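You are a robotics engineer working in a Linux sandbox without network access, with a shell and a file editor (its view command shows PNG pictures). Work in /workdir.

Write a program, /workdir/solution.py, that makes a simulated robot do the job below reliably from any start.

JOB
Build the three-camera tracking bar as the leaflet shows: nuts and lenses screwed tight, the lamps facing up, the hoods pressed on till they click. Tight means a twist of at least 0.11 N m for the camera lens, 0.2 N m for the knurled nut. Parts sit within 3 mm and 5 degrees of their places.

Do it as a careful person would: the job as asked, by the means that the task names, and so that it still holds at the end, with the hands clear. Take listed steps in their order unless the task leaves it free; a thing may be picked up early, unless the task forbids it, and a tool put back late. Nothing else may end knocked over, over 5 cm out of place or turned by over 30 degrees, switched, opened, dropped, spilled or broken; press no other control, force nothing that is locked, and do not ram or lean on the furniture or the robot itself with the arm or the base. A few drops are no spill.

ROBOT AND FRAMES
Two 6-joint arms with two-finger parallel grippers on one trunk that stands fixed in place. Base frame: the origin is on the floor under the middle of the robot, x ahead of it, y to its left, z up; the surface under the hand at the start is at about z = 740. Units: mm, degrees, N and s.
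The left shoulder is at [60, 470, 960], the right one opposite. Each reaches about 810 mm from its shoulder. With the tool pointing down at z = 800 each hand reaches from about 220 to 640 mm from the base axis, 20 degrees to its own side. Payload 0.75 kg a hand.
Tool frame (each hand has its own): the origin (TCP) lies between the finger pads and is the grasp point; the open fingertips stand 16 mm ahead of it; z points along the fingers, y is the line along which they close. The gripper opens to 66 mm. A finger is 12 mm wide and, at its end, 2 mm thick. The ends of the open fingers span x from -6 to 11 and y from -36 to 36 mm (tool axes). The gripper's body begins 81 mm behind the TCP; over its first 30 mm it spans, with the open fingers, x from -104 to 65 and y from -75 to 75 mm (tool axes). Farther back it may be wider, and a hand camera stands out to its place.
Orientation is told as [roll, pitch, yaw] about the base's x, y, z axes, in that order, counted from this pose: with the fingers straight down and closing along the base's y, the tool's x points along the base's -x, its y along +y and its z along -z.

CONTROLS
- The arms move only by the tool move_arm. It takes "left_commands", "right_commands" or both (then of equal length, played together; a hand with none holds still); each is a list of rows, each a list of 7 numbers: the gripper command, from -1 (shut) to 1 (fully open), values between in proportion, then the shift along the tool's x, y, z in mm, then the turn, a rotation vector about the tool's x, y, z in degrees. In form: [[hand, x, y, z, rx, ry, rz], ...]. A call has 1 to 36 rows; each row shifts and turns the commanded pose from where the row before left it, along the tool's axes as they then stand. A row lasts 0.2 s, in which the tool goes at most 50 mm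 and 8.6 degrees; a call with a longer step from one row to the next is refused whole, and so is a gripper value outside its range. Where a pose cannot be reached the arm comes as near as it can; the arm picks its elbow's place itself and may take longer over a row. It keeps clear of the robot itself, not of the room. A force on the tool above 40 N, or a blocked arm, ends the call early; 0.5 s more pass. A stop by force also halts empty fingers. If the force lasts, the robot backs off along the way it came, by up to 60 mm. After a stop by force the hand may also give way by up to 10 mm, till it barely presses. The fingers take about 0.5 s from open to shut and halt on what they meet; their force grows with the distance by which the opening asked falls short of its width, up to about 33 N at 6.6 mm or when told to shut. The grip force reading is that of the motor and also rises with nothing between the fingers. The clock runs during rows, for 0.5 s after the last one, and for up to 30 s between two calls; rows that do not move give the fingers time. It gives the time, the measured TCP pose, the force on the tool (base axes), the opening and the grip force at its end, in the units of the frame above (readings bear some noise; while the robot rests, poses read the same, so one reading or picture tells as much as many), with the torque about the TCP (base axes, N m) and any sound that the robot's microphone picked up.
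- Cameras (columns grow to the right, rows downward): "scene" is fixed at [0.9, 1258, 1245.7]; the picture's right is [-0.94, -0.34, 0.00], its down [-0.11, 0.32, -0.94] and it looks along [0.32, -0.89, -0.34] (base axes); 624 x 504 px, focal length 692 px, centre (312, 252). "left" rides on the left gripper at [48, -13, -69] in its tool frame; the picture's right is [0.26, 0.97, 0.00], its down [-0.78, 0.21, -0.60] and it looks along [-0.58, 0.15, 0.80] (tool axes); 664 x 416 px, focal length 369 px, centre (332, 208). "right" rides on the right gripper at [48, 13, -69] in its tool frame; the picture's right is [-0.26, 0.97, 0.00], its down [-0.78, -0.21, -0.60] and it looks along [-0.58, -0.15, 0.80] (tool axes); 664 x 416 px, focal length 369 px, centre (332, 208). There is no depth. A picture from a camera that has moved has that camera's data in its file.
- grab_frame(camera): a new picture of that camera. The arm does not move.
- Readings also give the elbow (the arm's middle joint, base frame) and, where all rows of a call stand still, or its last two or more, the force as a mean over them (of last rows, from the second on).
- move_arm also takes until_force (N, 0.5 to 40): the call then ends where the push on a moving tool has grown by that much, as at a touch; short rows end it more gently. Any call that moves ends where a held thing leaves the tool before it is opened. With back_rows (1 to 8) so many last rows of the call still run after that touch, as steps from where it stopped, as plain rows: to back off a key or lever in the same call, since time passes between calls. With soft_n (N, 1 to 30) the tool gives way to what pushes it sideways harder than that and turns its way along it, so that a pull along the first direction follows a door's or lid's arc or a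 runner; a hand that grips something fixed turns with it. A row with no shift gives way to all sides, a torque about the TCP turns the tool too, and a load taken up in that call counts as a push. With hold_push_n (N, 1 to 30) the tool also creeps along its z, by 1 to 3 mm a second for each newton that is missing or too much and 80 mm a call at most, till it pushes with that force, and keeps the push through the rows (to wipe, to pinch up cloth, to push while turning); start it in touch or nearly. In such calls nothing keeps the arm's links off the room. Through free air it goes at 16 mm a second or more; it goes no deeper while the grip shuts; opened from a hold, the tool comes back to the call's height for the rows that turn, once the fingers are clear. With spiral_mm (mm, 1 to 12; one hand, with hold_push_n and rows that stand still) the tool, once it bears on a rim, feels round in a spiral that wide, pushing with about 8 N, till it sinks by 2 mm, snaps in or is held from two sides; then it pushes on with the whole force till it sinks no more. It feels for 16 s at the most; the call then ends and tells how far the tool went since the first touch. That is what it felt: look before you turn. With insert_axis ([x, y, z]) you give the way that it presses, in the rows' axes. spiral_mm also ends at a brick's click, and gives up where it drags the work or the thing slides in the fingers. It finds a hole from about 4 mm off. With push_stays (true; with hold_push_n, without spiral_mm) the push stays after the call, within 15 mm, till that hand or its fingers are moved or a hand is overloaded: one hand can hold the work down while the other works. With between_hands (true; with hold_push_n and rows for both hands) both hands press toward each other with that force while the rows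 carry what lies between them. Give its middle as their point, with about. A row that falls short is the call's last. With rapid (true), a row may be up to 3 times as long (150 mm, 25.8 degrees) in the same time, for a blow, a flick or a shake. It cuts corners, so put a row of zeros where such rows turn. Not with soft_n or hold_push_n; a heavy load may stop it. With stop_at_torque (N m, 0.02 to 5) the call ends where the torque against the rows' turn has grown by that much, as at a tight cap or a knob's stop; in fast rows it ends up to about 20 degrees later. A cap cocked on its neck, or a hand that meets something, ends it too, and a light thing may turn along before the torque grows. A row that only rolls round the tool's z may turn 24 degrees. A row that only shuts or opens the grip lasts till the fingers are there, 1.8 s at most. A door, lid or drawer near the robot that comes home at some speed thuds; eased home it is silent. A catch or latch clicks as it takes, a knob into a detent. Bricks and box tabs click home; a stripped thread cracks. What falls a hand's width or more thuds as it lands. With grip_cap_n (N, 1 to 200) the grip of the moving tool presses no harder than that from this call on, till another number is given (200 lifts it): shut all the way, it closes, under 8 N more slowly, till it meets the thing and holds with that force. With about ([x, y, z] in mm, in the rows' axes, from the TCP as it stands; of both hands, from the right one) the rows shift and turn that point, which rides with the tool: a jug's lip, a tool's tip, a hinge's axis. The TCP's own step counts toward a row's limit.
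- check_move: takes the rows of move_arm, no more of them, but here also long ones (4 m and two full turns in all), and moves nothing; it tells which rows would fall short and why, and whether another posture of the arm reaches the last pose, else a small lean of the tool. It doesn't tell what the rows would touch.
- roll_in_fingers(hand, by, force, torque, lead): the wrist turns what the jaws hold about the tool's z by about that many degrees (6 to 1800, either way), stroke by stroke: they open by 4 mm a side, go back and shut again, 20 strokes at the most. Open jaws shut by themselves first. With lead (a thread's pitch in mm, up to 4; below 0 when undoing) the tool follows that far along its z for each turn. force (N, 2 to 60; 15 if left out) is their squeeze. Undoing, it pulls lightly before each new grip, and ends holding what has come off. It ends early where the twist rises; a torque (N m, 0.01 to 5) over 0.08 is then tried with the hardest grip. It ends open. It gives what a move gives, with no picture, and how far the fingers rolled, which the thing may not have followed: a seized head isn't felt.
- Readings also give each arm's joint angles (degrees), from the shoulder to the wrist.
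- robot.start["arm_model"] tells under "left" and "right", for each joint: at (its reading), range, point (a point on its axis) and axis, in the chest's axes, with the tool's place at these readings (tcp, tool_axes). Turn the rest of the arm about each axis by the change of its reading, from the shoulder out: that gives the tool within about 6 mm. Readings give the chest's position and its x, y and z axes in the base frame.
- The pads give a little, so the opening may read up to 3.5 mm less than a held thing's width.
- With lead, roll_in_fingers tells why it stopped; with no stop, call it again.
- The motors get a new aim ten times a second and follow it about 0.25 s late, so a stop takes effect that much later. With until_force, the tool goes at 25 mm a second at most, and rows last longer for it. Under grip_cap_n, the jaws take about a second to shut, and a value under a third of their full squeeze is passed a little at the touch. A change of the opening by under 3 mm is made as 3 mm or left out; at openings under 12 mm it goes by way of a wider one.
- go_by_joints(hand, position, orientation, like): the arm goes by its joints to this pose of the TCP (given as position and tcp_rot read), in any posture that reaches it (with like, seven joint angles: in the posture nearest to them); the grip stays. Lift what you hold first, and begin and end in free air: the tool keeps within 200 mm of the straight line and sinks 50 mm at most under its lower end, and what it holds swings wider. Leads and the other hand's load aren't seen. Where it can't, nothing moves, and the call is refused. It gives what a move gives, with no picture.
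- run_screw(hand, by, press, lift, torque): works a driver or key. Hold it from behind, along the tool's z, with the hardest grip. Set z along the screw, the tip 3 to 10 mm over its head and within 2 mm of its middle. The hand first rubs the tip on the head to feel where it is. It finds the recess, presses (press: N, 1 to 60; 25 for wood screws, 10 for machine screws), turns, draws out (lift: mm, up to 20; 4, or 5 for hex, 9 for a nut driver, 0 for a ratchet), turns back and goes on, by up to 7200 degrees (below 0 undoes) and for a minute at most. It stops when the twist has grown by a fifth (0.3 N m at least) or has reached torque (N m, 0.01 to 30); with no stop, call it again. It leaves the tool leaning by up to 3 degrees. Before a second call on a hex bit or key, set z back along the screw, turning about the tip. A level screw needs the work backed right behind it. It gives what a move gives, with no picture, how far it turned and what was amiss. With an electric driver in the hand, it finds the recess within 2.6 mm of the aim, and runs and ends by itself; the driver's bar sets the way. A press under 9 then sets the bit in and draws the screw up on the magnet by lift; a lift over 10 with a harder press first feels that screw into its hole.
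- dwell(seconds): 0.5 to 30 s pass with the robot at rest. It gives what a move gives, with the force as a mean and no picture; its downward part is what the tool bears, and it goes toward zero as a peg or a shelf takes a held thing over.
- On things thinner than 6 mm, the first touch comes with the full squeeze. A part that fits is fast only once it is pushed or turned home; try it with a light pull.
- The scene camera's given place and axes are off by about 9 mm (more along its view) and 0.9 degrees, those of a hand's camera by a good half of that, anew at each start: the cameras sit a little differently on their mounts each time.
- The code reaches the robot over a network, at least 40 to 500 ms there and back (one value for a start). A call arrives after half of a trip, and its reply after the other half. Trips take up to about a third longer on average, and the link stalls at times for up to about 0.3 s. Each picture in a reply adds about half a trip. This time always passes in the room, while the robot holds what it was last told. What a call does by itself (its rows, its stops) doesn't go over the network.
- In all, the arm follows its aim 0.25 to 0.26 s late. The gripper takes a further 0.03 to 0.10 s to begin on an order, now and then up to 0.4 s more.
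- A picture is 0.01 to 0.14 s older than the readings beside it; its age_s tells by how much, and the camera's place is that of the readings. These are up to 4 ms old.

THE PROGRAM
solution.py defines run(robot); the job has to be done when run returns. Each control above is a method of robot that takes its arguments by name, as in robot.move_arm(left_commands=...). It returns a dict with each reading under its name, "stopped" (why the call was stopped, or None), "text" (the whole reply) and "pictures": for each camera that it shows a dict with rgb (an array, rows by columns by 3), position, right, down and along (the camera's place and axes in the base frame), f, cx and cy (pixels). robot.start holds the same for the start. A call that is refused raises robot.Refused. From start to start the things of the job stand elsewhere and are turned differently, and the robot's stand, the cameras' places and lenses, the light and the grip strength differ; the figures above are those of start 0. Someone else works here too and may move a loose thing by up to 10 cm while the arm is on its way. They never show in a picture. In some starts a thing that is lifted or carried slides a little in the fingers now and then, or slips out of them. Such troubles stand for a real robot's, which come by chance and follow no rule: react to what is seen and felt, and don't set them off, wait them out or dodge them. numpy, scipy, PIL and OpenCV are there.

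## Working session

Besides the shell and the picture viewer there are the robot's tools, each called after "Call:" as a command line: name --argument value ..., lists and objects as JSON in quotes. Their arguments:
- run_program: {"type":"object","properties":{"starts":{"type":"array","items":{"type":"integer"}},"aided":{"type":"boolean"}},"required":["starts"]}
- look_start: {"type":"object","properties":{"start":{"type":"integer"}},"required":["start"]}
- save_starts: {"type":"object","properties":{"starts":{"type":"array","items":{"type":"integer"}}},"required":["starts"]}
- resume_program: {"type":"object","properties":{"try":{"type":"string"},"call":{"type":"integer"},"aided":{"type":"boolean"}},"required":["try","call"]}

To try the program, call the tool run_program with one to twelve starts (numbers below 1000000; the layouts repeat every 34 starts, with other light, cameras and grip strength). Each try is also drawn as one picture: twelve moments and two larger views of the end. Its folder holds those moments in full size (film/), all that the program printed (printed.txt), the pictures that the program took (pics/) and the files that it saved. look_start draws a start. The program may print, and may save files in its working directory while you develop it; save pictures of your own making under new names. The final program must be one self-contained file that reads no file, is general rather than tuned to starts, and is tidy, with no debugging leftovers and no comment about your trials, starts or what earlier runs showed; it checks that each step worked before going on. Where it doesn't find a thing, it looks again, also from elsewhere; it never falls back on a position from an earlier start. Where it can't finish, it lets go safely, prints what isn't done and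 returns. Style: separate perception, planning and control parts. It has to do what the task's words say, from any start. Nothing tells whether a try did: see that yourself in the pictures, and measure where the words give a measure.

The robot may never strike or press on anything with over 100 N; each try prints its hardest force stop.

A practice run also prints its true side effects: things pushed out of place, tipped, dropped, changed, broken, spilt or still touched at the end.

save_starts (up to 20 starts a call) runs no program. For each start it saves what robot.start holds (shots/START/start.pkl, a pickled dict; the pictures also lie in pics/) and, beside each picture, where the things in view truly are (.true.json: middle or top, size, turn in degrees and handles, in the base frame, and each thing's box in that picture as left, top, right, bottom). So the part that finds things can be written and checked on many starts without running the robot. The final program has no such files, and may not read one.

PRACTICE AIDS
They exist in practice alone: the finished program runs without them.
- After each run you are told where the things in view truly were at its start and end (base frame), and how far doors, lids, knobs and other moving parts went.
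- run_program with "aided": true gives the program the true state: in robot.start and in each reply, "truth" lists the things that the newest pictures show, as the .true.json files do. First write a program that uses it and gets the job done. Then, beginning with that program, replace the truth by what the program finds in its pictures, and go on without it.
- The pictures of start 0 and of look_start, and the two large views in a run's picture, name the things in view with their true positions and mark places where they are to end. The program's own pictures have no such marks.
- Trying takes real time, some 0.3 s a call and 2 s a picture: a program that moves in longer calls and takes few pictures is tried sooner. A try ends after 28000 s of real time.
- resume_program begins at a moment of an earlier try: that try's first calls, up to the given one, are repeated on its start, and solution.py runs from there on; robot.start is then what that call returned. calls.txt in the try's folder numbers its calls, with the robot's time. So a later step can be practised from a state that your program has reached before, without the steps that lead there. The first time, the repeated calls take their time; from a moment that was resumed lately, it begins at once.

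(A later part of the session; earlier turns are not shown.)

Call:
run_program --starts '[1]' --aided true

```text
start 1: the program ran to its end; ended at 84 s after 44 calls; force stops 0; side effects: none; picture: runs/009_start1/film.png
truly, at the start (base frame, mm): tracker chassis middle [430.0, -24.0, 770.0], turned -91.0 degrees; tracker cover middle [533.0, 4.0, 758.0], turned 93.0 degrees; tracker camera middle [294.0, 303.0, 758.0], turned 65.0 degrees; lamp ring middle [340.0, -247.0, 745.0], turned -158.0 degrees; tracker camera middle [685.0, 316.0, 758.0], turned 69.0 degrees; lamp ring middle [290.0, -92.0, 745.0], turned 21.0 degrees; tracker camera middle [514.0, 350.0, 758.0], turned 76.0 degrees; lamp ring middle [329.0, -458.0, 745.0], turned 159.0 degrees; camera lens middle [348.0, 163.0, 754.0], turned -177.0 degrees; lens hood middle [621.0, -133.0, 758.0], turned 94.0 degrees; camera lens middle [397.0, 375.0, 754.0], turned -71.0 degrees; lens hood middle [603.0, -469.0, 758.0], turned -46.0 degrees; camera lens middle [402.0, 238.0, 754.0], turned -166.0 degrees; lens hood middle [370.0, -343.0, 758.0], turned -180.0 degrees; knurled nut middle [327.0, 28.0, 748.0], turned 32.0 degrees; knurled nut middle [604.0, 140.0, 748.0], turned -89.0 degrees
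truly, at the end (base frame, mm): tracker chassis middle [430.0, -24.0, 770.0], turned -91.0 degrees; tracker cover middle [533.0, 4.0, 758.0], turned 93.0 degrees; tracker camera middle [294.0, 303.0, 758.0], turned 65.0 degrees; lamp ring middle [340.0, -247.0, 745.0], turned -158.0 degrees; tracker camera middle [685.0, 316.0, 758.0], turned 69.0 degrees; lamp ring middle [290.0, -92.0, 745.0], turned 21.0 degrees; tracker camera middle [514.0, 350.0, 758.0], turned 76.0 degrees; lamp ring middle [329.0, -458.0, 745.0], turned 159.0 degrees; camera lens middle [348.0, 163.0, 754.0], turned -177.0 degrees; lens hood middle [621.0, -133.0, 758.0], turned 94.0 degrees; camera lens middle [397.0, 375.0, 754.0], turned -71.0 degrees; lens hood middle [603.0, -469.0, 758.0], turned -46.0 degrees; camera lens middle [402.0, 238.0, 754.0], turned -166.0 degrees; lens hood middle [370.0, -343.0, 758.0], turned -180.0 degrees; knurled nut middle [327.0, 28.0, 748.0], turned 32.0 degrees; knurled nut middle [604.0, 140.0, 748.0], turned -89.0 degrees
```

```bash
cd /workdir; cat $(ls -d runs/* | tail -1)/out.txt
```

```text
[0, 0, 0] 1.4 err [ 0.26 -0.5  -0.4  -0.17  0.38  0.33] dp [ 0.2 -2.   5.7] tau [-1.   -0.86]
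    2.5 err [ 0.26 -0.36 -0.41 -0.17  0.25  0.32] dp [ 0.5 -2.2  4.7] tau [-1.31 -0.86]
    3.6 err [ 0.24 -0.37 -0.36 -0.17  0.21  0.3 ] dp [ 0.5 -2.   4.5] tau [-0.61 -0.59]
    7.2 err [ 0.17 -0.32 -0.31 -0.1   0.19  0.21] dp [ 0.5 -1.6  3.9] tau [-0.65 -0.18]
[0, 0, -20] 8.0 err [ 0.14 -0.51 -0.69 -0.09  0.62  0.18] dp [ 1.5 -2.2  7.1] tau [-1.21 -0.88]
    9.0 err [ 0.19 -0.42 -0.58 -0.17  0.48  0.27] dp [ 1.2 -2.1  5.9] tau [-0.9  -0.67]
    10.1 err [ 0.17 -0.43 -0.53 -0.17  0.44  0.25] dp [ 1.2 -1.9  5.7] tau [-0.78 -0.81]
    13.7 err [ 0.15 -0.31 -0.55 -0.19  0.48  0.23] dp [ 1.2 -1.6  4.9] tau [-1.19 -0.78]
[0, 0, 0] 14.5 err [ 0.13  0.99  0.28 -0.16 -0.01  0.19] dp [-2.4  1.3 -8.8] tau [1.59 0.78]
    15.6 err [ 0.12  0.88  0.28 -0.22  0.02  0.21] dp [-2.2  1.5 -8. ] tau [1.88 0.92]
    16.7 err [ 0.09  0.84  0.28 -0.14  0.    0.14] dp [-2.1  1.4 -7.7] tau [1.51 0.59]
    20.3 err [ 0.07  0.81  0.14 -0.12  0.03  0.12] dp [-1.5  1.  -6.8] tau [1.65 0.53]
[0, 0, 20] 21.1 err [ 0.07  0.79  0.58 -0.14 -0.25  0.12] dp [-2.3  1.7 -8.8] tau [1.4  0.52]
    22.2 err [ 0.07  0.84  0.35 -0.15  0.08  0.12] dp [-2.2  1.7 -8. ] tau [1.67 0.5 ]
    23.3 err [ 0.07  0.75  0.41 -0.14 -0.04  0.11] dp [-2.1  1.6 -7.7] tau [1.63 0.98]
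    26.9 err [ 0.07  0.69  0.35 -0.12 -0.06  0.1 ] dp [-1.8  1.3 -6.9] tau [ 1.13 -0.53]
[0, 0, 0] 27.6 err [ 0.05 -0.6  -0.2  -0.15  0.14  0.11] dp [ 1.  -0.7  5.5] tau [-1.33 -0.95]
    28.7 err [ 0.06 -0.59 -0.09 -0.15  0.02  0.12] dp [ 0.8 -0.6  4.9] tau [-1.51 -1.09]
    29.8 err [ 0.06 -0.6  -0.03 -0.15 -0.03  0.12] dp [ 0.7 -0.5  4.7] tau [-0.98 -0.5 ]
    33.4 err [ 0.05 -0.58  0.1  -0.17 -0.04  0.12] dp [0.2 0.  3.9] tau [-1.14 -0.58]
[15, -12, 0] 34.2 err [ 0.06 -0.56  0.79 -0.15 -0.24  0.11] dp [-2.2  1.8  0.6] tau [0.58 2.42]
    35.3 err [ 0.09 -0.37  0.52 -0.15 -0.17  0.15] dp [-1.6  1.   0.4] tau [0.59 2.46]
    36.4 err [ 0.05 -0.38  0.51 -0.07 -0.21  0.07] dp [-1.4  0.9  0.5] tau [0.13 2.16]
    40.0 err [ 0.08 -0.36  0.46 -0.13 -0.26  0.13] dp [-1.1  0.6  0.6] tau [0.48 2.1 ]
[0, 0, 0] 40.8 err [ 0.1   1.18 -0.69 -0.15  0.13  0.16] dp [ 1.5 -1.5 -5.7] tau [ 0.08 -2.4 ]
    41.9 err [ 0.1   1.08 -0.5  -0.15  0.05  0.16] dp [ 1.  -1.1 -5.8] tau [-0.22 -2.6 ]
    43.0 err [ 0.1   1.06 -0.52 -0.15  0.08  0.16] dp [ 1.  -1.1 -5.6] tau [ 0.17 -2.33]
    46.5 err [ 0.1   1.   -0.48 -0.15  0.11  0.16] dp [ 0.8 -1.  -5.3] tau [ 0.23 -2.05]
[-15, 12, 0] 47.4 err [ 0.06  1.05 -0.48 -0.14 -0.09  0.12] dp [ 1.5 -1.2 -5.4] tau [ 0.14 -2.45]
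    48.4 err [ 0.02  0.91 -0.28 -0.07 -0.07  0.05] dp [ 0.7 -0.5 -5.3] tau [ 0.32 -2.26]
    49.5 err [ 0.03  0.9  -0.26 -0.07 -0.08  0.06] dp [ 0.6 -0.5 -5.3] tau [ 0.12 -2.15]
    53.1 err [ 0.03  0.83 -0.2  -0.07 -0.07  0.06] dp [ 0.4 -0.3 -5.1] tau [-0.02 -2.31]
[0, 0, 0] 53.9 err [ 0.03 -0.72  0.8  -0.07 -0.16  0.05] dp [-2.5  2.   1.6] tau [0.43 2.34]
    55.0 err [ 0.01 -0.58  0.53 -0.07 -0.04  0.04] dp [-1.7  1.5  1.8] tau [0.67 2.84]
    56.1 err [ 0.03 -0.62  0.58 -0.14 -0.12  0.09] dp [-1.6  1.5  1.9] tau [0.37 2.46]
    59.7 err [ 0.02 -0.55  0.45 -0.14 -0.06  0.18] dp [-1.2  1.3  2. ] tau [0.37 1.84]
('slow', [0, 0, -20]) 62.7 err [ 0.01 -0.59 -0.18 -0.07  0.05  0.13] dp [ 1.4 -0.9  5.3] tau [-1.28 -1.05]
('slow', [0, 0, 0]) 65.7 err [-0.    0.82  0.59 -0.07 -0.21  0.12] dp [-2.6  2.4 -9. ] tau [1.84 1.08]
('slow', [0, 0, 20]) 68.7 err [ 0.08  0.85  0.58 -0.15 -0.16  0.23] dp [-2.6  1.9 -9.2] tau [1.91 1.03]
('slow', [0, 0, 0]) 71.7 err [ 0.05 -0.32 -0.41 -0.15  0.07  0.21] dp [ 1.9 -1.4  4.4] tau [-1.63 -1.33]
('slow', [15, -12, 0]) 74.7 err [ 0.03 -0.45  0.56 -0.07 -0.19  0.15] dp [-1.5  1.2  0.8] tau [0.97 3.03]
('slow', [0, 0, 0]) 77.7 err [ 0.04  0.87 -0.29 -0.15  0.05  0.21] dp [ 0.5 -0.2 -5.2] tau [-0.27 -2.83]
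('slow', [-15, 12, 0]) 80.7 err [ 0.03  0.84 -0.42 -0.07  0.14  0.16] dp [ 0.8 -0.6 -4.1] tau [ 0.18 -2.27]
('slow', [0, 0, 0]) 83.7 err [ 0.01 -0.6   0.7  -0.07 -0.18  0.13] dp [-2.   1.8  1.2] tau [0.34 2.46]
```

```bash
cd /workdir; ls -la . src dev tools runs | head -100
```

```text
.:
total 48
drwxr-xr-x 10 agent agent 4096 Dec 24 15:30 .
drwxr-xr-x 22 root  root  4096 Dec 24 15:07 ..
drwxr-xr-x  3 agent agent 4096 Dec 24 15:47 dev
drwxr-xr-x  2 agent agent 4096 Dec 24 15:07 pics
drwxr-xr-x 15 agent agent 4096 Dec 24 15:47 runs
drwxr-xr-x 38 agent agent 4096 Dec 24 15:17 shots
-rw-r--r--  1 agent agent  876 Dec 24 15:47 solution.py
drwxr-xr-x  2 agent agent 4096 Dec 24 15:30 src
drwxr-xr-x  3 agent agent 4096 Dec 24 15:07 start0
drwxr-xr-x  2 agent agent 4096 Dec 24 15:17 tools
drwxr-xr-x  2 agent agent 4096 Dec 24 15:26 view

dev:
total 364
drwxr-xr-x  3 agent agent   4096 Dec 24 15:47 .
drwxr-xr-x 10 agent agent   4096 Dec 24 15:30 ..
-rw-r--r--  1 agent agent   1187 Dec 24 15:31 G.pkl
drwxr-xr-x  2 agent agent   4096 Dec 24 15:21 __pycache__
-rw-r--r--  1 agent agent    625 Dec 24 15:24 an1.py
-rw-r--r--  1 agent agent   2747 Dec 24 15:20 base.py
-rw-r--r--  1 agent agent   4685 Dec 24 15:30 geo.py
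-rw-r--r--  1 agent agent   2876 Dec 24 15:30 geofit.py
-rw-r--r--  1 agent agent 302292 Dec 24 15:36 kin.pkl
-rw-r--r--  1 agent agent    594 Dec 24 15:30 t1.py
-rw-r--r--  1 agent agent    777 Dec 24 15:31 t2.py
-rw-r--r--  1 agent agent   1184 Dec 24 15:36 t3.py
-rw-r--r--  1 agent agent   1771 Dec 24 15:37 t4.py
-rw-r--r--  1 agent agent    748 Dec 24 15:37 t5.py
-rw-r--r--  1 agent agent   3387 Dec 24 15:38 t6.py
-rw-r--r--  1 agent agent    389 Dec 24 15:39 t7.py
-rw-r--r--  1 agent agent    741 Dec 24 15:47 t8.py

runs:
total 60
drwxr-xr-x 15 agent agent 4096 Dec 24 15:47 .
drwxr-xr-x 10 agent agent 4096 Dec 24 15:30 ..
drwxr-xr-x  4 agent agent 4096 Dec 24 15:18 003_start0
drwxr-xr-x  4 agent agent 4096 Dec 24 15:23 004_start0
drwxr-xr-x  4 agent agent 4096 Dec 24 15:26 005_start0
drwxr-xr-x  4 agent agent 4096 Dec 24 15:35 006_start1
drwxr-xr-x  4 agent agent 4096 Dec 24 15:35 006_start2
drwxr-xr-x  4 agent agent 4096 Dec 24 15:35 006_start3
drwxr-xr-x  4 agent agent 4096 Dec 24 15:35 006_start4
drwxr-xr-x  4 agent agent 4096 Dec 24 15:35 006_start5
drwxr-xr-x  4 agent agent 4096 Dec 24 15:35 006_start6
drwxr-xr-x  4 agent agent 4096 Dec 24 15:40 007_start1
drwxr-xr-x  4 agent agent 4096 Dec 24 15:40 007_start4
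drwxr-xr-x  4 agent agent 4096 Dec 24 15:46 008_start1
drwxr-xr-x  4 agent agent 4096 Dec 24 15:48 009_start1

src:
total 28
drwxr-xr-x  2 agent agent  4096 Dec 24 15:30 .
drwxr-xr-x 10 agent agent  4096 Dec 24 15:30 ..
-rw-r--r--  1 agent agent  2734 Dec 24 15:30 a_geometry.py
-rw-r--r--  1 agent agent 13780 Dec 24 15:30 c_vision.py

tools:
total 16
drwxr-xr-x  2 agent agent 4096 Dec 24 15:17 .
drwxr-xr-x 10 agent agent 4096 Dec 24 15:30 ..
-rw-r--r--  1 agent agent 1879 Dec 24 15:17 layouts.py
-rw-r--r--  1 agent agent  796 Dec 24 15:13 montage.py
```

```bash
cd /workdir; cat src/a_geometry.py; cat src/c_vision.py
```

```text
import cv2
import numpy as np
from scipy import ndimage, optimize
from scipy.spatial.transform import Rotation


# ======================================================================================
# Geometry
# ======================================================================================

X, Y, Z = np.eye(3)
TOOL_DOWN = np.diag([-1.0, 1.0, -1.0])


def unit(v):
    v = np.asarray(v, float)
    return v / np.maximum(np.linalg.norm(v, axis=-1, keepdims=True), 1e-12)


def turn(rotvec):
    """Rotation matrix of a rotation vector (radians)."""
    return cv2.Rodrigues(np.asarray(rotvec, float).reshape(3))[0]


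def turn_about(axis, degrees):
    return turn(unit(axis) * np.radians(degrees))


def rotvec_of(rotation):
    return Rotation.from_matrix(rotation).as_rotvec()


def turn_between(a, b):
    """Shortest rotation that takes direction a to direction b."""
    a, b = unit(a), unit(b)
    axis = np.cross(a, b)
    return turn(unit(axis) * np.arctan2(np.linalg.norm(axis), a @ b))


def angle_between(a, b):
    return float(np.degrees(np.arccos(np.clip(unit(a) @ unit(b), -1, 1))))


def wrap(angle, period=360.0):
    return (angle + period / 2) % period - period / 2


def heading(v):
    return float(np.degrees(np.arctan2(v[1], v[0])))


def level(degrees):
    """Horizontal unit vector with this heading."""
    return np.array([np.cos(np.radians(degrees)), np.sin(np.radians(degrees)), 0.0])


def frame(rotation=None, position=(0, 0, 0)):
    pose = np.eye(4)
    if rotation is not None:
        pose[:3, :3] = rotation
    pose[:3, 3] = position
    return pose


def shift(x=0.0, y=0.0, z=0.0):
    return frame(None, (x, y, z))


def moved(pose, by):
    return frame(pose[:3, :3], pose[:3, 3] + by)


def inverse(pose):
    return frame(pose[:3, :3].T, -pose[:3, :3].T @ pose[:3, 3])


def carry(pose, points):
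    return np.asarray(points, float) @ pose[:3, :3].T + pose[:3, 3]


def nudge(step):
    """Pose of a six-vector: shift in mm, then rotation vector in radians."""
    return frame(turn(step[3:]), step[:3])


def step_of(pose):
    return np.r_[pose[:3, 3], rotvec_of(pose[:3, :3])]


def adjoint(pose):
    """Takes a small step in the pose's own frame to the frame that the pose is given in."""
    rotation, (x, y, z) = pose[:3, :3], pose[:3, 3]
    cross = np.array([[0, -z, y], [z, 0, -x], [-y, x, 0]])
    return np.block([[rotation, cross @ rotation], [np.zeros((3, 3)), rotation]])


def spread(mm, degrees):
    """Covariance of a pose from standard deviations along and about its axes."""
    return np.diag(np.r_[np.broadcast_to(mm, 3), np.radians(np.broadcast_to(degrees, 3))] ** 2)


def nearest_rotation(matrix):
    u, _, vt = np.linalg.svd(matrix)
    return u @ vt
from a_geometry import *
# ======================================================================================
# Perception: pictures, edge models and their fitting
# ======================================================================================

RED, GREEN, BLUE, LIGHT, ANY = range(5)      # what changes across an edge
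CUE_STEP = np.array([0.10, 0.06, 0.05, 0.22, 0.10])    # a clear change of each cue


class Box:
    def __init__(self, size, bottom, top, at=(0.0, 0.0)):
        half = np.broadcast_to(size, 2) / 2
        self.low = np.r_[np.subtract(at, half), bottom]
        self.high = np.r_[np.add(at, half), top]

    def span(self, eye, rays):
        """Where each ray from the eye enters and leaves, in lengths of the ray."""
        rays = np.where(np.abs(rays) < 1e-9, 1e-9, rays)
        a, b = (self.low - eye) / rays, (self.high - eye) / rays
        return np.minimum(a, b).max(1), np.maximum(a, b).min(1)


class Cylinder:
    def __init__(self, diameter, bottom, top, at=(0.0, 0.0)):
        self.radius, self.bottom, self.top, self.at = diameter / 2, bottom, top, np.array(at, float)

    def span(self, eye, rays):
        offset, flat = eye[:2] - self.at, rays[:, :2]
        a, b = np.maximum((flat ** 2).sum(1), 1e-12), flat @ offset
        root = b * b - a * (offset @ offset - self.radius ** 2)
        width = np.sqrt(np.maximum(root, 0))
        rise = np.where(np.abs(rays[:, 2]) < 1e-9, 1e-9, rays[:, 2])
        low, high = (self.bottom - eye[2]) / rise, (self.top - eye[2]) / rise
        enter = np.maximum((-b - width) / a, np.minimum(low, high))
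        leave = np.minimum((-b + width) / a, np.maximum(low, high))
        return enter, np.where(root > 0, leave, enter - 1)


class Shape:
    """A part as the cameras see it: solids that hide things, and points along its edges.

    Each edge point has a tangent, a direction to its inner side, and two cues: one for when it
    is seen against the part itself and one for when it is on the outline. A cue is (channel,
    sign of the inner side), or None where that edge is of no use.
    """

    def __init__(self, outline):
        self.outline = outline
        self.solids, self.barrels = [], []
        self.points, self.tangents, self.inwards = np.zeros((3, 0, 3))
        self.cues = np.zeros((0, 4), int)

    def solid(self, body, *holes):
        self.solids.append((body, holes))

    def _cues(self, cue, outline, count):
        outline = self.outline if outline == "same" else outline
        return np.tile([*(cue or (-1, 0)), *(outline or (-1, 0))], (count, 1))

    def _add(self, points, tangents, inwards, cue, outline):
        self.points = np.vstack([self.points, points])
        self.tangents = np.vstack([self.tangents, np.broadcast_to(tangents, points.shape)])
        self.inwards = np.vstack([self.inwards, np.broadcast_to(inwards, points.shape)])
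        self.cues = np.vstack([self.cues, self._cues(cue, outline, len(points))])

    def line(self, a, b, inward, cue=None, outline="same", gap=2.5):
        a, b = np.array(a, float), np.array(b, float)
        count = max(2, round(np.linalg.norm(b - a) / gap))
        part = (np.arange(count)[:, None] + 0.5) / count
        self._add(a + part * (b - a), unit(b - a), unit(inward), cue, outline)

    def rectangle(self, size, z, cue=None, at=(0, 0), slope=0.0, corner=1.0, **options):
        half, middle = np.broadcast_to(size, 2) / 2, np.r_[at, z]
        for out, along, reach, length in ((X, Y, *half), (Y, X, *half[::-1])):
            for side in (-1, 1):
                mid, arm = middle + side * reach * out, (length - corner) * along
                self.line(mid - arm, mid + arm, slope * Z - side * out, cue, **options)

    def uprights(self, size, bottom, top, cue=None, **options):
        half = np.broadcast_to(size, 2) / 2
        for sx, sy in ((1, 1), (1, -1), (-1, 1), (-1, -1)):
            x, y = half * (sx, sy)
            self.line((x, y, bottom), (x, y, top), (-sx, -sy, 0), cue, **options)

    def circle(self, diameter, z, cue=None, at=(0, 0), slope=0.0, outline="same", count=40):
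        angle = np.arange(count) * 2 * np.pi / count
        out = np.c_[np.cos(angle), np.sin(angle), np.zeros(count)]
        self._add(np.r_[at, z] + out * diameter / 2, np.cross(Z, out), unit(slope * Z - out), cue, outline)

    def barrel(self, diameter, bottom, top, cue=None, at=(0, 0), outline="same", count=8):
        heights = bottom + (np.arange(count) + 0.5) / count * (top - bottom)
        self.barrels.append((diameter / 2, np.array(at, float), heights, self._cues(cue, outline, count)))

    def blocks(self, eye, rays, before=np.inf):
        """Which rays from the eye (in the part's frame) meet it before that length."""
        blocked = np.zeros(len(rays), bool)
        for body, holes in self.solids:
            enter, leave = body.span(eye, rays)
            enter, leave = np.maximum(enter, 0), np.minimum(leave, before)
            hit = leave > enter
            for hole in holes if hit.any() else ():
                hole_enter, hole_leave = hole.span(eye, rays)
                hit &= ~((hole_enter <= enter + 1e-6) & (hole_leave >= leave - 1e-6))
            blocked |= hit
        return blocked

    def seen_from(self, eye):
        """The visible edge points: (points, tangents, inward directions, channels, signs)."""
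        lists = [[self.points], [self.tangents], [self.inwards], [self.cues]]
        for radius, at, heights, cues in self.barrels:
            offset = eye[:2] - at
            distance = np.linalg.norm(offset)
            for side in (-1, 1) if distance > 1.05 * radius else ():
                out = level(heading(offset) + side * np.degrees(np.arccos(radius / distance)))
                points = np.r_[at, 0] + radius * out + heights[:, None] * Z
                for collected, new in zip(lists, (points, Z + 0 * points, 0 * points - out, cues)):
                    collected.append(new)
        points, tangents, inwards, cues = map(np.vstack, lists)
        rays = points - eye
        across = unit(np.cross(rays, tangents))
        across *= np.sign((across * inwards).sum(1, keepdims=True) + 1e-9)
        short = 1 - 0.4 / np.linalg.norm(rays, axis=1)
        visible = ~self.blocks(eye, rays - 0.1 * across, short)
        on_outline = ~self.blocks(eye, rays - 0.6 * across)
        cue = np.where(on_outline[:, None], cues[:, 2:], cues[:, :2])
        keep = visible & (cue[:, 0] >= 0)
        return points[keep], tangents[keep], across[keep], cue[keep, 0], cue[keep, 1]


class Picture:
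    """One camera picture with the channels that the edges are sought in."""

    def __init__(self, shot):
        self.rgb = np.asarray(shot["rgb"])
        self.f, self.centre = shot["f"], np.array([shot["cx"], shot["cy"]]) - 0.5
        self.height, self.width = self.rgb.shape[:2]
        axes = np.array([shot["right"], shot["down"], shot["along"]], float).T
        self.pose = frame(nearest_rotation(axes), shot["position"])
        self.free = np.ones((self.height, self.width), bool)
        colour = cv2.GaussianBlur(self.rgb.astype(np.float32), (0, 0), 0.8)
        self.colour = colour * self._white_balance(colour)
        red, green, blue = self.colour.transpose(2, 0, 1)
        total = red + green + blue + 45
        self.channels = np.stack([(2 * red - green - blue) / total / 2, (2 * green - red - blue) / total / 2,
                                  (2 * blue - red - green) / total / 2, np.log(total)])

    @staticmethod
    def _white_balance(colour):
        return np.ones(3, np.float32)

    def pixels(self, points):
        """Pixels of points given in the camera's frame."""
        return points[..., :2] / np.maximum(points[..., 2:], 1e-3) * self.f + self.centre

    def rays(self, pixels):
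        pixels = np.asarray(pixels, float)
        return np.concatenate([(pixels - self.centre) / self.f, np.ones_like(pixels[..., :1])], -1)

    def usable(self, pixels):
        column, row = np.round(pixels).astype(int).T
        inside = (column >= 3) & (column < self.width - 3) & (row >= 3) & (row < self.height - 3)
        return inside & self.free[row.clip(0, self.height - 1), column.clip(0, self.width - 1)]

    def sample(self, layer, pixels):
        pixels = pixels.astype(np.float32)
        return cv2.remap(layer, pixels[..., 0], pixels[..., 1], cv2.INTER_LINEAR, borderMode=cv2.BORDER_REPLICATE)


class Edges:
    """The edges of a shape as they fall in a picture, with the shape at a pose in the camera's frame."""

    def __init__(self, picture, shape, pose, hidden_by=()):
        points, tangents, inwards, channels, signs = shape.seen_from(inverse(pose)[:3, 3])
        seen = carry(pose, points)
        pixels = picture.pixels(seen)
        keep = (seen[:, 2] > 20) & picture.usable(pixels.clip(-9, 9999))
        for other, other_pose in hidden_by:
            back = inverse(other_pose)
            keep &= ~other.blocks(back[:3, 3], seen @ back[:3, :3].T, 0.99)
        along = unit(picture.pixels(carry(pose, points + 0.1 * tangents)) - pixels)
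        inner = picture.pixels(carry(pose, points + 0.1 * inwards)) - pixels
        normals = along[:, ::-1] * (1, -1)
        normals *= np.sign((normals * inner).sum(1, keepdims=True) + 1e-12)
        self.picture, self.points, self.pixels = picture, points[keep], pixels[keep]
        self.normals, self.channels, self.signs = normals[keep], channels[keep], signs[keep]

    def strengths(self, reach):
        """How clear an edge of the right kind is at each whole pixel along each normal."""
        steps = np.arange(-reach - 1, reach + 2)
        line = self.pixels[:, None] + steps[None, :, None] * self.normals[:, None]
        side = self.normals[:, None, ::-1] * (1, -1)
        profiles = np.stack([sum(self.picture.sample(layer, line + k * side) for k in (-1.2, 0, 1.2)) / 3
                             for layer in self.picture.channels])
        slopes = profiles[..., 2:] - profiles[..., :-2]
        mixed = np.sqrt(9 * (slopes[:3] ** 2).sum(0) + slopes[3] ** 2)
        slopes = np.concatenate([slopes, mixed[None]])[self.channels, np.arange(len(line))]
        signs = np.where(self.channels == ANY, 1, self.signs)
        return slopes * (signs / CUE_STEP[self.channels])[:, None]

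    def match(self, reach):
        """Offset along each normal to the likeliest edge, and that edge's strength."""
        strength = self.strengths(reach + 1)
        left, mid, right = strength[:, :-2], strength[:, 1:-1], strength[:, 2:]
        steps = np.arange(-reach, reach + 1)
        merit = np.where((mid >= left) & (mid > right), np.sqrt(mid.clip(0, 3)), 0)
        best = (merit * np.exp(-(steps / reach) ** 2)).argmax(1)
        left, mid, right, merit = (a[np.arange(len(best)), best] for a in (left, mid, right, merit))
        offsets = steps[best] + ((left - right) / np.minimum(left - 2 * mid + right, -1e-6) / 2).clip(-0.5, 0.5)
        open_view = self.picture.usable(self.pixels + offsets[:, None] * self.normals)
        return offsets, merit ** 2 * open_view

    def best_slide(self, reach, step=2):
        """The shift in the picture, up to reach pixels, at which most edges fall on edges."""
        strength = ndimage.maximum_filter1d(self.strengths(int(1.42 * reach) + 2).clip(0, 1), step + 1, axis=1)
        steps = np.arange(-reach, reach + 1, step)
        slides = np.stack(np.meshgrid(steps, steps), -1).reshape(-1, 2)
        index = np.round(self.normals @ slides.T).astype(int) + strength.shape[1] // 2
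        merit = np.take_along_axis(strength, index, 1).mean(0)
        return slides[(merit * (1 - 0.1 * (slides ** 2).sum(1) / reach ** 2)).argmax()]

    def jacobian(self, pose):
        """Where the points fall along their normals at this pose, and how a step of it moves them."""
        seen = carry(pose, self.points)
        offsets = ((self.picture.pixels(seen) - self.pixels) * self.normals).sum(1)
        slope = np.c_[self.normals, -(self.normals * seen[:, :2]).sum(1) / seen[:, 2]]
        slope = (slope * self.picture.f / seen[:, 2:]) @ pose[:3, :3]
        return offsets, np.hstack([slope, np.cross(self.points, slope)])


class Fit:
    """A shape's pose in a camera's frame, with how well the picture bears it out."""

    def __init__(self, pose, information=None, support=0.0, count=0):
        self.pose, self.support, self.count = pose, support, count
        self.information = np.zeros((6, 6)) if information is None else information


def fit_shape(picture, shape, guess, doubt, slide=0, reaches=(8, 5, 3, 3), hidden_by=()):
    """Fits a shape's edges to a picture. guess is in the camera's frame, doubt its covariance."""
    pose, prior = guess, np.linalg.inv(doubt)
    for round_, reach in enumerate(((slide,) if slide else ()) + tuple(reaches)):
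        edges = Edges(picture, shape, pose, hidden_by)
        if len(edges.points) < 12:
            return Fit(guess)
        if slide and round_ == 0:
            wanted, clear = edges.normals @ edges.best_slide(slide), np.ones(len(edges.points))
        else:
            wanted, clear = edges.match(reach)
        trust = clear.clip(0, 1) * (clear > 0.2) * min(1.0, 60 / len(clear))
        for scale in (reach, reach / 2, reach / 3, reach / 4):
            offsets, jacobian = edges.jacobian(pose)
            miss = wanted - offsets
            weights = trust / (1 + (miss / scale) ** 2) ** 2
            information = jacobian.T @ (jacobian * weights[:, None])
            pull = jacobian.T @ (weights * miss) + prior @ step_of(inverse(pose) @ guess)
            pose = pose @ nudge(np.linalg.solve(information + prior, pull))
    agreed = (np.abs(wanted - edges.jacobian(pose)[0]) < 1.3) * (2 * clear).clip(0, 1)
    return Fit(pose, information, float(agreed.mean()), len(agreed))
```

```bash
cd /workdir; cat dev/base.py; cat dev/geo.py; cat tools/layouts.py; cat tools/montage.py
```

```text
import numpy as np, pickle, time
from scipy.spatial.transform import Rotation as Rot
R0=np.diag([-1.,1,-1])
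def rpy(a): return Rot.from_euler('xyz',a,degrees=True).as_matrix()@R0
def torpy(R): return Rot.from_matrix(R@R0).as_euler('xyz',degrees=True)
def T_(R,p):
    T=np.eye(4);T[:3,:3]=R;T[:3,3]=p;return T
def rv(v): return Rot.from_rotvec(v).as_matrix()
def logR(R): return Rot.from_matrix(R).as_rotvec()
IDX=[0,1,3,4,5,6]
class Kin:
    def __init__(s,m,chest=(0,0,960)):
        s.at=np.array(m['at'])[IDX];s.pt=np.array(m['point'])[IDX]+chest;s.ax=np.array(m['axis'])[IDX];s.ax/=np.linalg.norm(s.ax,axis=1)[:,None]
        u,_,v=np.linalg.svd(np.array(m['tool_axes']).T);s.T0=T_(u@v,np.array(m['tcp'])+chest);s.rng=np.array(m['range'])[IDX]
    def fk(s,q,jac=False):
        T=np.eye(4);A=[];P=[]
        for i in range(6):
            A.append(T[:3,:3]@s.ax[i]);P.append(T[:3,:3]@s.pt[i]+T[:3,3])
            R=rv(s.ax[i]*np.radians(q[i]-s.at[i]));T=T@T_(R,s.pt[i]-R@s.pt[i])
        T=T@s.T0
        if not jac: return T
        A=np.array(A);P=np.array(P)
        return T,np.vstack([np.cross(A,T[:3,3]-P).T,A.T])
    def ik(s,T,q):
        q=np.array(q,float)
        for i in range(30):
            C,J=s.fk(q,True);e=np.r_[T[:3,3]-C[:3,3],logR(T[:3,:3]@C[:3,:3].T)]
            d=np.degrees(np.linalg.solve(J,e));q+=d/max(1,abs(d).max()/15)
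            if abs(d).max()<1e-4:break
        return q
class Rec:
    def __init__(s,robot): s.r=robot;s.start=robot.start;s.Refused=robot.Refused;s.log=[('start',{},robot.start)]
    def __getattr__(s,n):
        def f(**k):
            r=getattr(s.r,n)(**k);s.log.append((n,k,r));return r
        return f
    def note(s,*a): s.log.append(('note',{},a))
    def save(s): pickle.dump(s.log,open('log.pkl','wb'))
class Simple:
    def __init__(s,robot,h):
        s.robot=robot;s.h=h;st=robot.start;s.last=st;s.cmd=s.pose();s.g=1
    def pose(s): return T_(rpy(s.last[s.h+'_tcp_rot']),s.last[s.h+'_position'])
    def q(s): return np.array(s.last[s.h+'_joint angles'])[IDX]
    def go(s,T,step=30,astep=7,hold=0,g=None,**kw):
        if g is not None: s.g=g
        d=T[:3,3]-s.cmd[:3,3];w=logR(s.cmd[:3,:3].T@T[:3,:3])
        n=int(max(1,np.ceil(np.linalg.norm(d)/step),np.ceil(np.degrees(np.linalg.norm(w))/astep)))
        rows=[];Rc=s.cmd[:3,:3]
        for i in range(n):
            rows.append([s.g,*(Rc.T@d/n),*np.degrees(w/n)]);Rc=Rc@rv(w/n)
        rows+=[[s.g,0,0,0,0,0,0]]*hold
        rows=[[float(v) for v in r] for r in rows]
        for i in range(0,len(rows),36):
            s.last=s.robot.move_arm(**{s.h+'_commands':rows[i:i+36]},**kw)
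        s.cmd=T.copy();s.robot.note('cmd',s.h,T.copy())
        return s.last
    def to(s,p,a,**kw): return s.go(T_(rpy(a),p),**kw)
import sys; sys.path[:0]=['/workdir/src','/workdir/dev','/workdir/tools']
from c_vision import *
import pickle
from montage import montage
np.set_printoptions(precision=2,suppress=True,linewidth=200)
G=dict(rim=12.,floor=4.,ptop=13.,pout=42.,pin=35.5,pch=1.,pitch=150.,stud=75.,pcbz=5.5,pcbw=28.,pcbl=28.,pcb1=42.,pcb2=108.,inl=412.,inw=60.,studtop=60.,studtd=6.4,hexz=38.,studd=8.,L=420.,W=68.,
 ctop=34.,chole=31.,cshole=9.,CL=410.,CW=58.,
 cubez=29.,cubetop=32.,blue=13.,bluez=37.,boss=19.,bossz=36.,
 nutd=26.,nuth=16.,nuthole=8.5,nutb=27.,
 lensd=27.,lensd2=28.,band0=15.,band1=16.5,lensh=34.,
 ringd=43.,ringi=30.,ringh=10.,hoodd=55.,hoodi=47.,hoodh=36.)
def chassis(g):
    s=Shape((RED,1))
    s.solid(Box((g['L'],g['W']),0,g['floor']));s.solid(Box((g['L'],g['W']),0,g['rim']),Box((g['inl'],g['inw']),-1,99))
    s.rectangle((g['L'],g['W']),g['rim'],None,slope=-1,gap=4);s.rectangle((g['L'],g['W']),0,None,slope=1,gap=4)
    for x in(-g['pitch'],0,g['pitch']):
        s.solid(Box(g['pout'],0,g['ptop']-g['pch'],(x,0)),Box(g['pin'],-1,99,(x,0)))
        s.solid(Box(g['pout'],0,g['ptop'],(x,0)),Box(g['pin']+2*g['pch'],-1,99,(x,0)))
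        s.rectangle(g['pout'],g['ptop'],(RED,-1),(x,0),outline=None);s.rectangle(g['pin'],g['ptop']-g['pch'],(RED,1),(x,0))
    for x in(-g['pcb1'],g['pcb1'],-g['pcb2'],g['pcb2']):
        s.rectangle((g['pcbl'],g['pcbw']),g['pcbz'],(GREEN,1),(x,0))
    for x in(-g['stud'],g['stud']):
        s.solid(Cylinder(15,0,g['hexz'],(x,0)));s.solid(Cylinder(g['studd'],0,g['studtop']-1,(x,0)))
        s.barrel(g['studd'],g['hexz']+8,g['studtop']-1,(ANY,1),(x,0),(ANY,1));s.circle(g['studtd'],g['studtop'],(ANY,1),(x,0),outline=(ANY,1),count=14)
    return s
def cover(g):
    s=Shape((LIGHT,-1));sz=(g['CL'],g['CW'])
    s.solid(Box(sz,0,g['ctop']))
    s.rectangle(sz,g['ctop'],(ANY,1),slope=-1,gap=4);s.rectangle(sz,0,None,slope=1,gap=4);s.uprights(sz,0,g['ctop'])
    for x in(-g['pitch'],0,g['pitch']): s.circle(g['chole'],g['ctop'],(BLUE,-1),(x,0))
    for x in(-g['stud'],g['stud']): s.circle(g['cshole'],g['ctop'],(LIGHT,-1),(x,0),count=16)
    return s
def camera(g):
    s=Shape((ANY,1))
    s.solid(Box(34,0,g['cubez']-1));s.solid(Cylinder(g['boss'],0,g['bossz']))
    s.rectangle(34,g['cubez']-1,(ANY,1),corner=3,slope=-1)
    s.circle(g['blue'],g['bluez'],(BLUE,1),outline=(BLUE,1));s.circle(g['boss'],g['bossz'],(ANY,1),count=24)
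    return s
def nut(g):
    s=Shape((ANY,1));s.solid(Cylinder(g['nutd'],0,g['nuth']))
    s.circle(g['nutd'],g['nuth'],(ANY,1),slope=-1);s.circle(g['nuthole'],g['nuth'],(LIGHT,-1),count=20);s.circle(g['nutb'],0.5,None,slope=1);s.barrel(g['nutb'],1,g['nuth']-1,count=5)
    return s
def lens(g):
    s=Shape((LIGHT,-1));s.solid(Cylinder(g['lensd'],0.7,g['lensh']-1.2))
    s.circle(g['lensd'],0.7,slope=1);s.circle(g['lensd'],g['lensh']-1.2,slope=-1);s.barrel(g['lensd'],1,g['band0']-1);s.barrel(g['lensd2'],g['band1']+1,g['lensh']-3)
    s.circle(g['lensd']+.3,g['band0'],(LIGHT,1),slope=100,outline=None);s.circle(g['lensd']+.3,g['band1'],(LIGHT,1),slope=-100,outline=None)
    return s
def tube(cue,d,i,h,inner):
    s=Shape(cue);s.solid(Cylinder(d,0,h),Cylinder(i,-1,99))
    s.circle(d,h,None,slope=-1,count=60);s.circle(d,0,None,slope=1,count=60);s.barrel(d,0,h)
    s.circle(i,h,inner,outline=(cue[0],-1),count=48)
    return s
def ring(g): return tube((GREEN,1),g['ringd'],g['ringi'],g['ringh'],(LIGHT,-1))
def hood(g): return tube((RED,1),g['hoodd'],g['hoodi'],g['hoodh'],(LIGHT,-1))
MAKE={'tracker chassis':chassis,'tracker cover':cover,'tracker camera':camera,'knurled nut':nut,'camera lens':lens,'lamp ring':ring,'lens hood':hood}
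def truepose(t):
    R=turn_about(Z,t['yaw'])
    if t['tilt']==90: R=R@turn_about(Y,90); return frame(R,np.array(t['centre'])-17*R[:,2])
    return frame(R,[*t['centre'][:2],t['foot_top_z'][0]])
def draw(im,pic,shape,pose,s=1,col=(255,255,0),hidden_by=()):
    e=Edges(pic,shape,pose,hidden_by)
    for p in e.pixels: cv2.circle(im,tuple(np.round(((p+.5)*s-.5)*16).astype(int)),12,col,-1,cv2.LINE_AA,4)
def canvas(pic,s=1): return cv2.resize(pic.rgb[...,::-1].copy(),None,fx=s,fy=s,interpolation=cv2.INTER_CUBIC)
def darkmask(pic):
    g=pic.colour.max(2);d=(g<75)&(pic.channels[BLUE]<0.02)
    l,n=ndimage.label(d);keep=[k for k in {l[-3,20],l[-3,-20],l[-80,5],l[-80,-5]} if k]
    pic.free=~ndimage.binary_dilation(np.isin(l,keep),iterations=4)
def shots(run):
    log=pickle.load(open(run+'/log.pkl','rb'));out=[];last=None
    for n,k,r in log:
        if n in('start','move_arm','dwell','roll_in_fingers','go_by_joints'): last=r
        if n=='grab_frame': out.append((k['camera'],Picture(r['pictures'][k['camera']]),last,r.get('truth')))
    return log,out
import json,glob,pickle,numpy as np,cv2,sys
sys.path.insert(0,'tools')
from montage import montage
def things(s):
    T={}
    for c in ['scene','left','right']:
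        for t in json.load(open(f'shots/{s}/pics/000_{c}.true.json'))['things']:
            T[(t['name'],tuple(t['centre']))]=t
    return list(T.values())
if __name__=='__main__':
  ims=[]
  col={'tracker chassis':(0,0,255),'tracker cover':(90,60,60),'tracker camera':(150,150,150),'lamp ring':(0,160,0),'camera lens':(0,0,0),'lens hood':(0,0,200),'knurled nut':(255,0,0)}
  from collections import Counter
  for s in range(36):
    T=things(s); d=pickle.load(open(f'shots/{s}/start.pkl','rb'))
    im=np.full((300,620,3),230,np.uint8)
    P=lambda x,y:(int(310-y*0.45),int(340-x*0.45))
    for t in T:
        c=t['centre'];a=np.radians(t['yaw']);sx,sy,sz=t['size']
        if t['name']=='camera lens': sx=34
        pts=[P(c[0]+np.cos(a)*u*sx/2-np.sin(a)*v*sy/2,c[1]+np.sin(a)*u*sx/2+np.cos(a)*v*sy/2) for u,v in[(1,1),(1,-1),(-1,-1),(-1,1)]]
        if t['name'] in('lamp ring','lens hood','knurled nut'): cv2.circle(im,P(*c[:2]),int(sx*0.225),col[t['name']],2)
        else: cv2.polylines(im,[np.array(pts)],True,col.get(t['name'],(255,0,255)),2)
    cv2.putText(im,str(s),(3,20),0,0.7,(0,0,0),2)
    for y in(470,-470):
        for r in (250,600): cv2.circle(im,P(60,y),int(r*.45),(200,200,120),1)
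    ims.append(im)
    ch=[t for t in T if t['name']=='tracker chassis'][0];cv=[t for t in T if t['name']=='tracker cover'][0]
    print(s,len(T),'ch',ch['centre'],ch['yaw'],'cv',cv['centre'],cv['yaw'],cv['tilt'],d['left_position'],d['right_position'],d['chest position'],[round(p['f']) for p in d['pictures'].values()],[p['rgb'].shape[:2] for p in d['pictures'].values()],sorted(set((t['name'][-4:],t['tilt']) for t in T if t['tilt'])))
  montage(ims[:18],3,1,'view/l1.png');montage(ims[18:],3,1,'view/l2.png')
import sys, cv2, numpy as np
def montage(files, cols, scale=1.0, out='view/m.png', label=True):
    ims=[]
    for f in files:
        im=cv2.imread(f) if isinstance(f,str) else f
        im=cv2.resize(im,None,fx=scale,fy=scale,interpolation=cv2.INTER_AREA if scale<1 else cv2.INTER_CUBIC)
        if label and isinstance(f,str): cv2.putText(im,f[-34:],(3,12),cv2.FONT_HERSHEY_SIMPLEX,0.4,(0,255,255),1)
        ims.append(im)
    h=max(i.shape[0] for i in ims); w=max(i.shape[1] for i in ims)
    rows=(len(ims)+cols-1)//cols
    M=np.zeros((rows*h,cols*w,3),np.uint8)
    for k,i in enumerate(ims):
        M[k//cols*h:k//cols*h+i.shape[0],k%cols*w:k%cols*w+i.shape[1]]=i
    cv2.imwrite(out,M)
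if __name__=='__main__':
    montage(sys.argv[4:],int(sys.argv[2]),float(sys.argv[3]),sys.argv[1])
```

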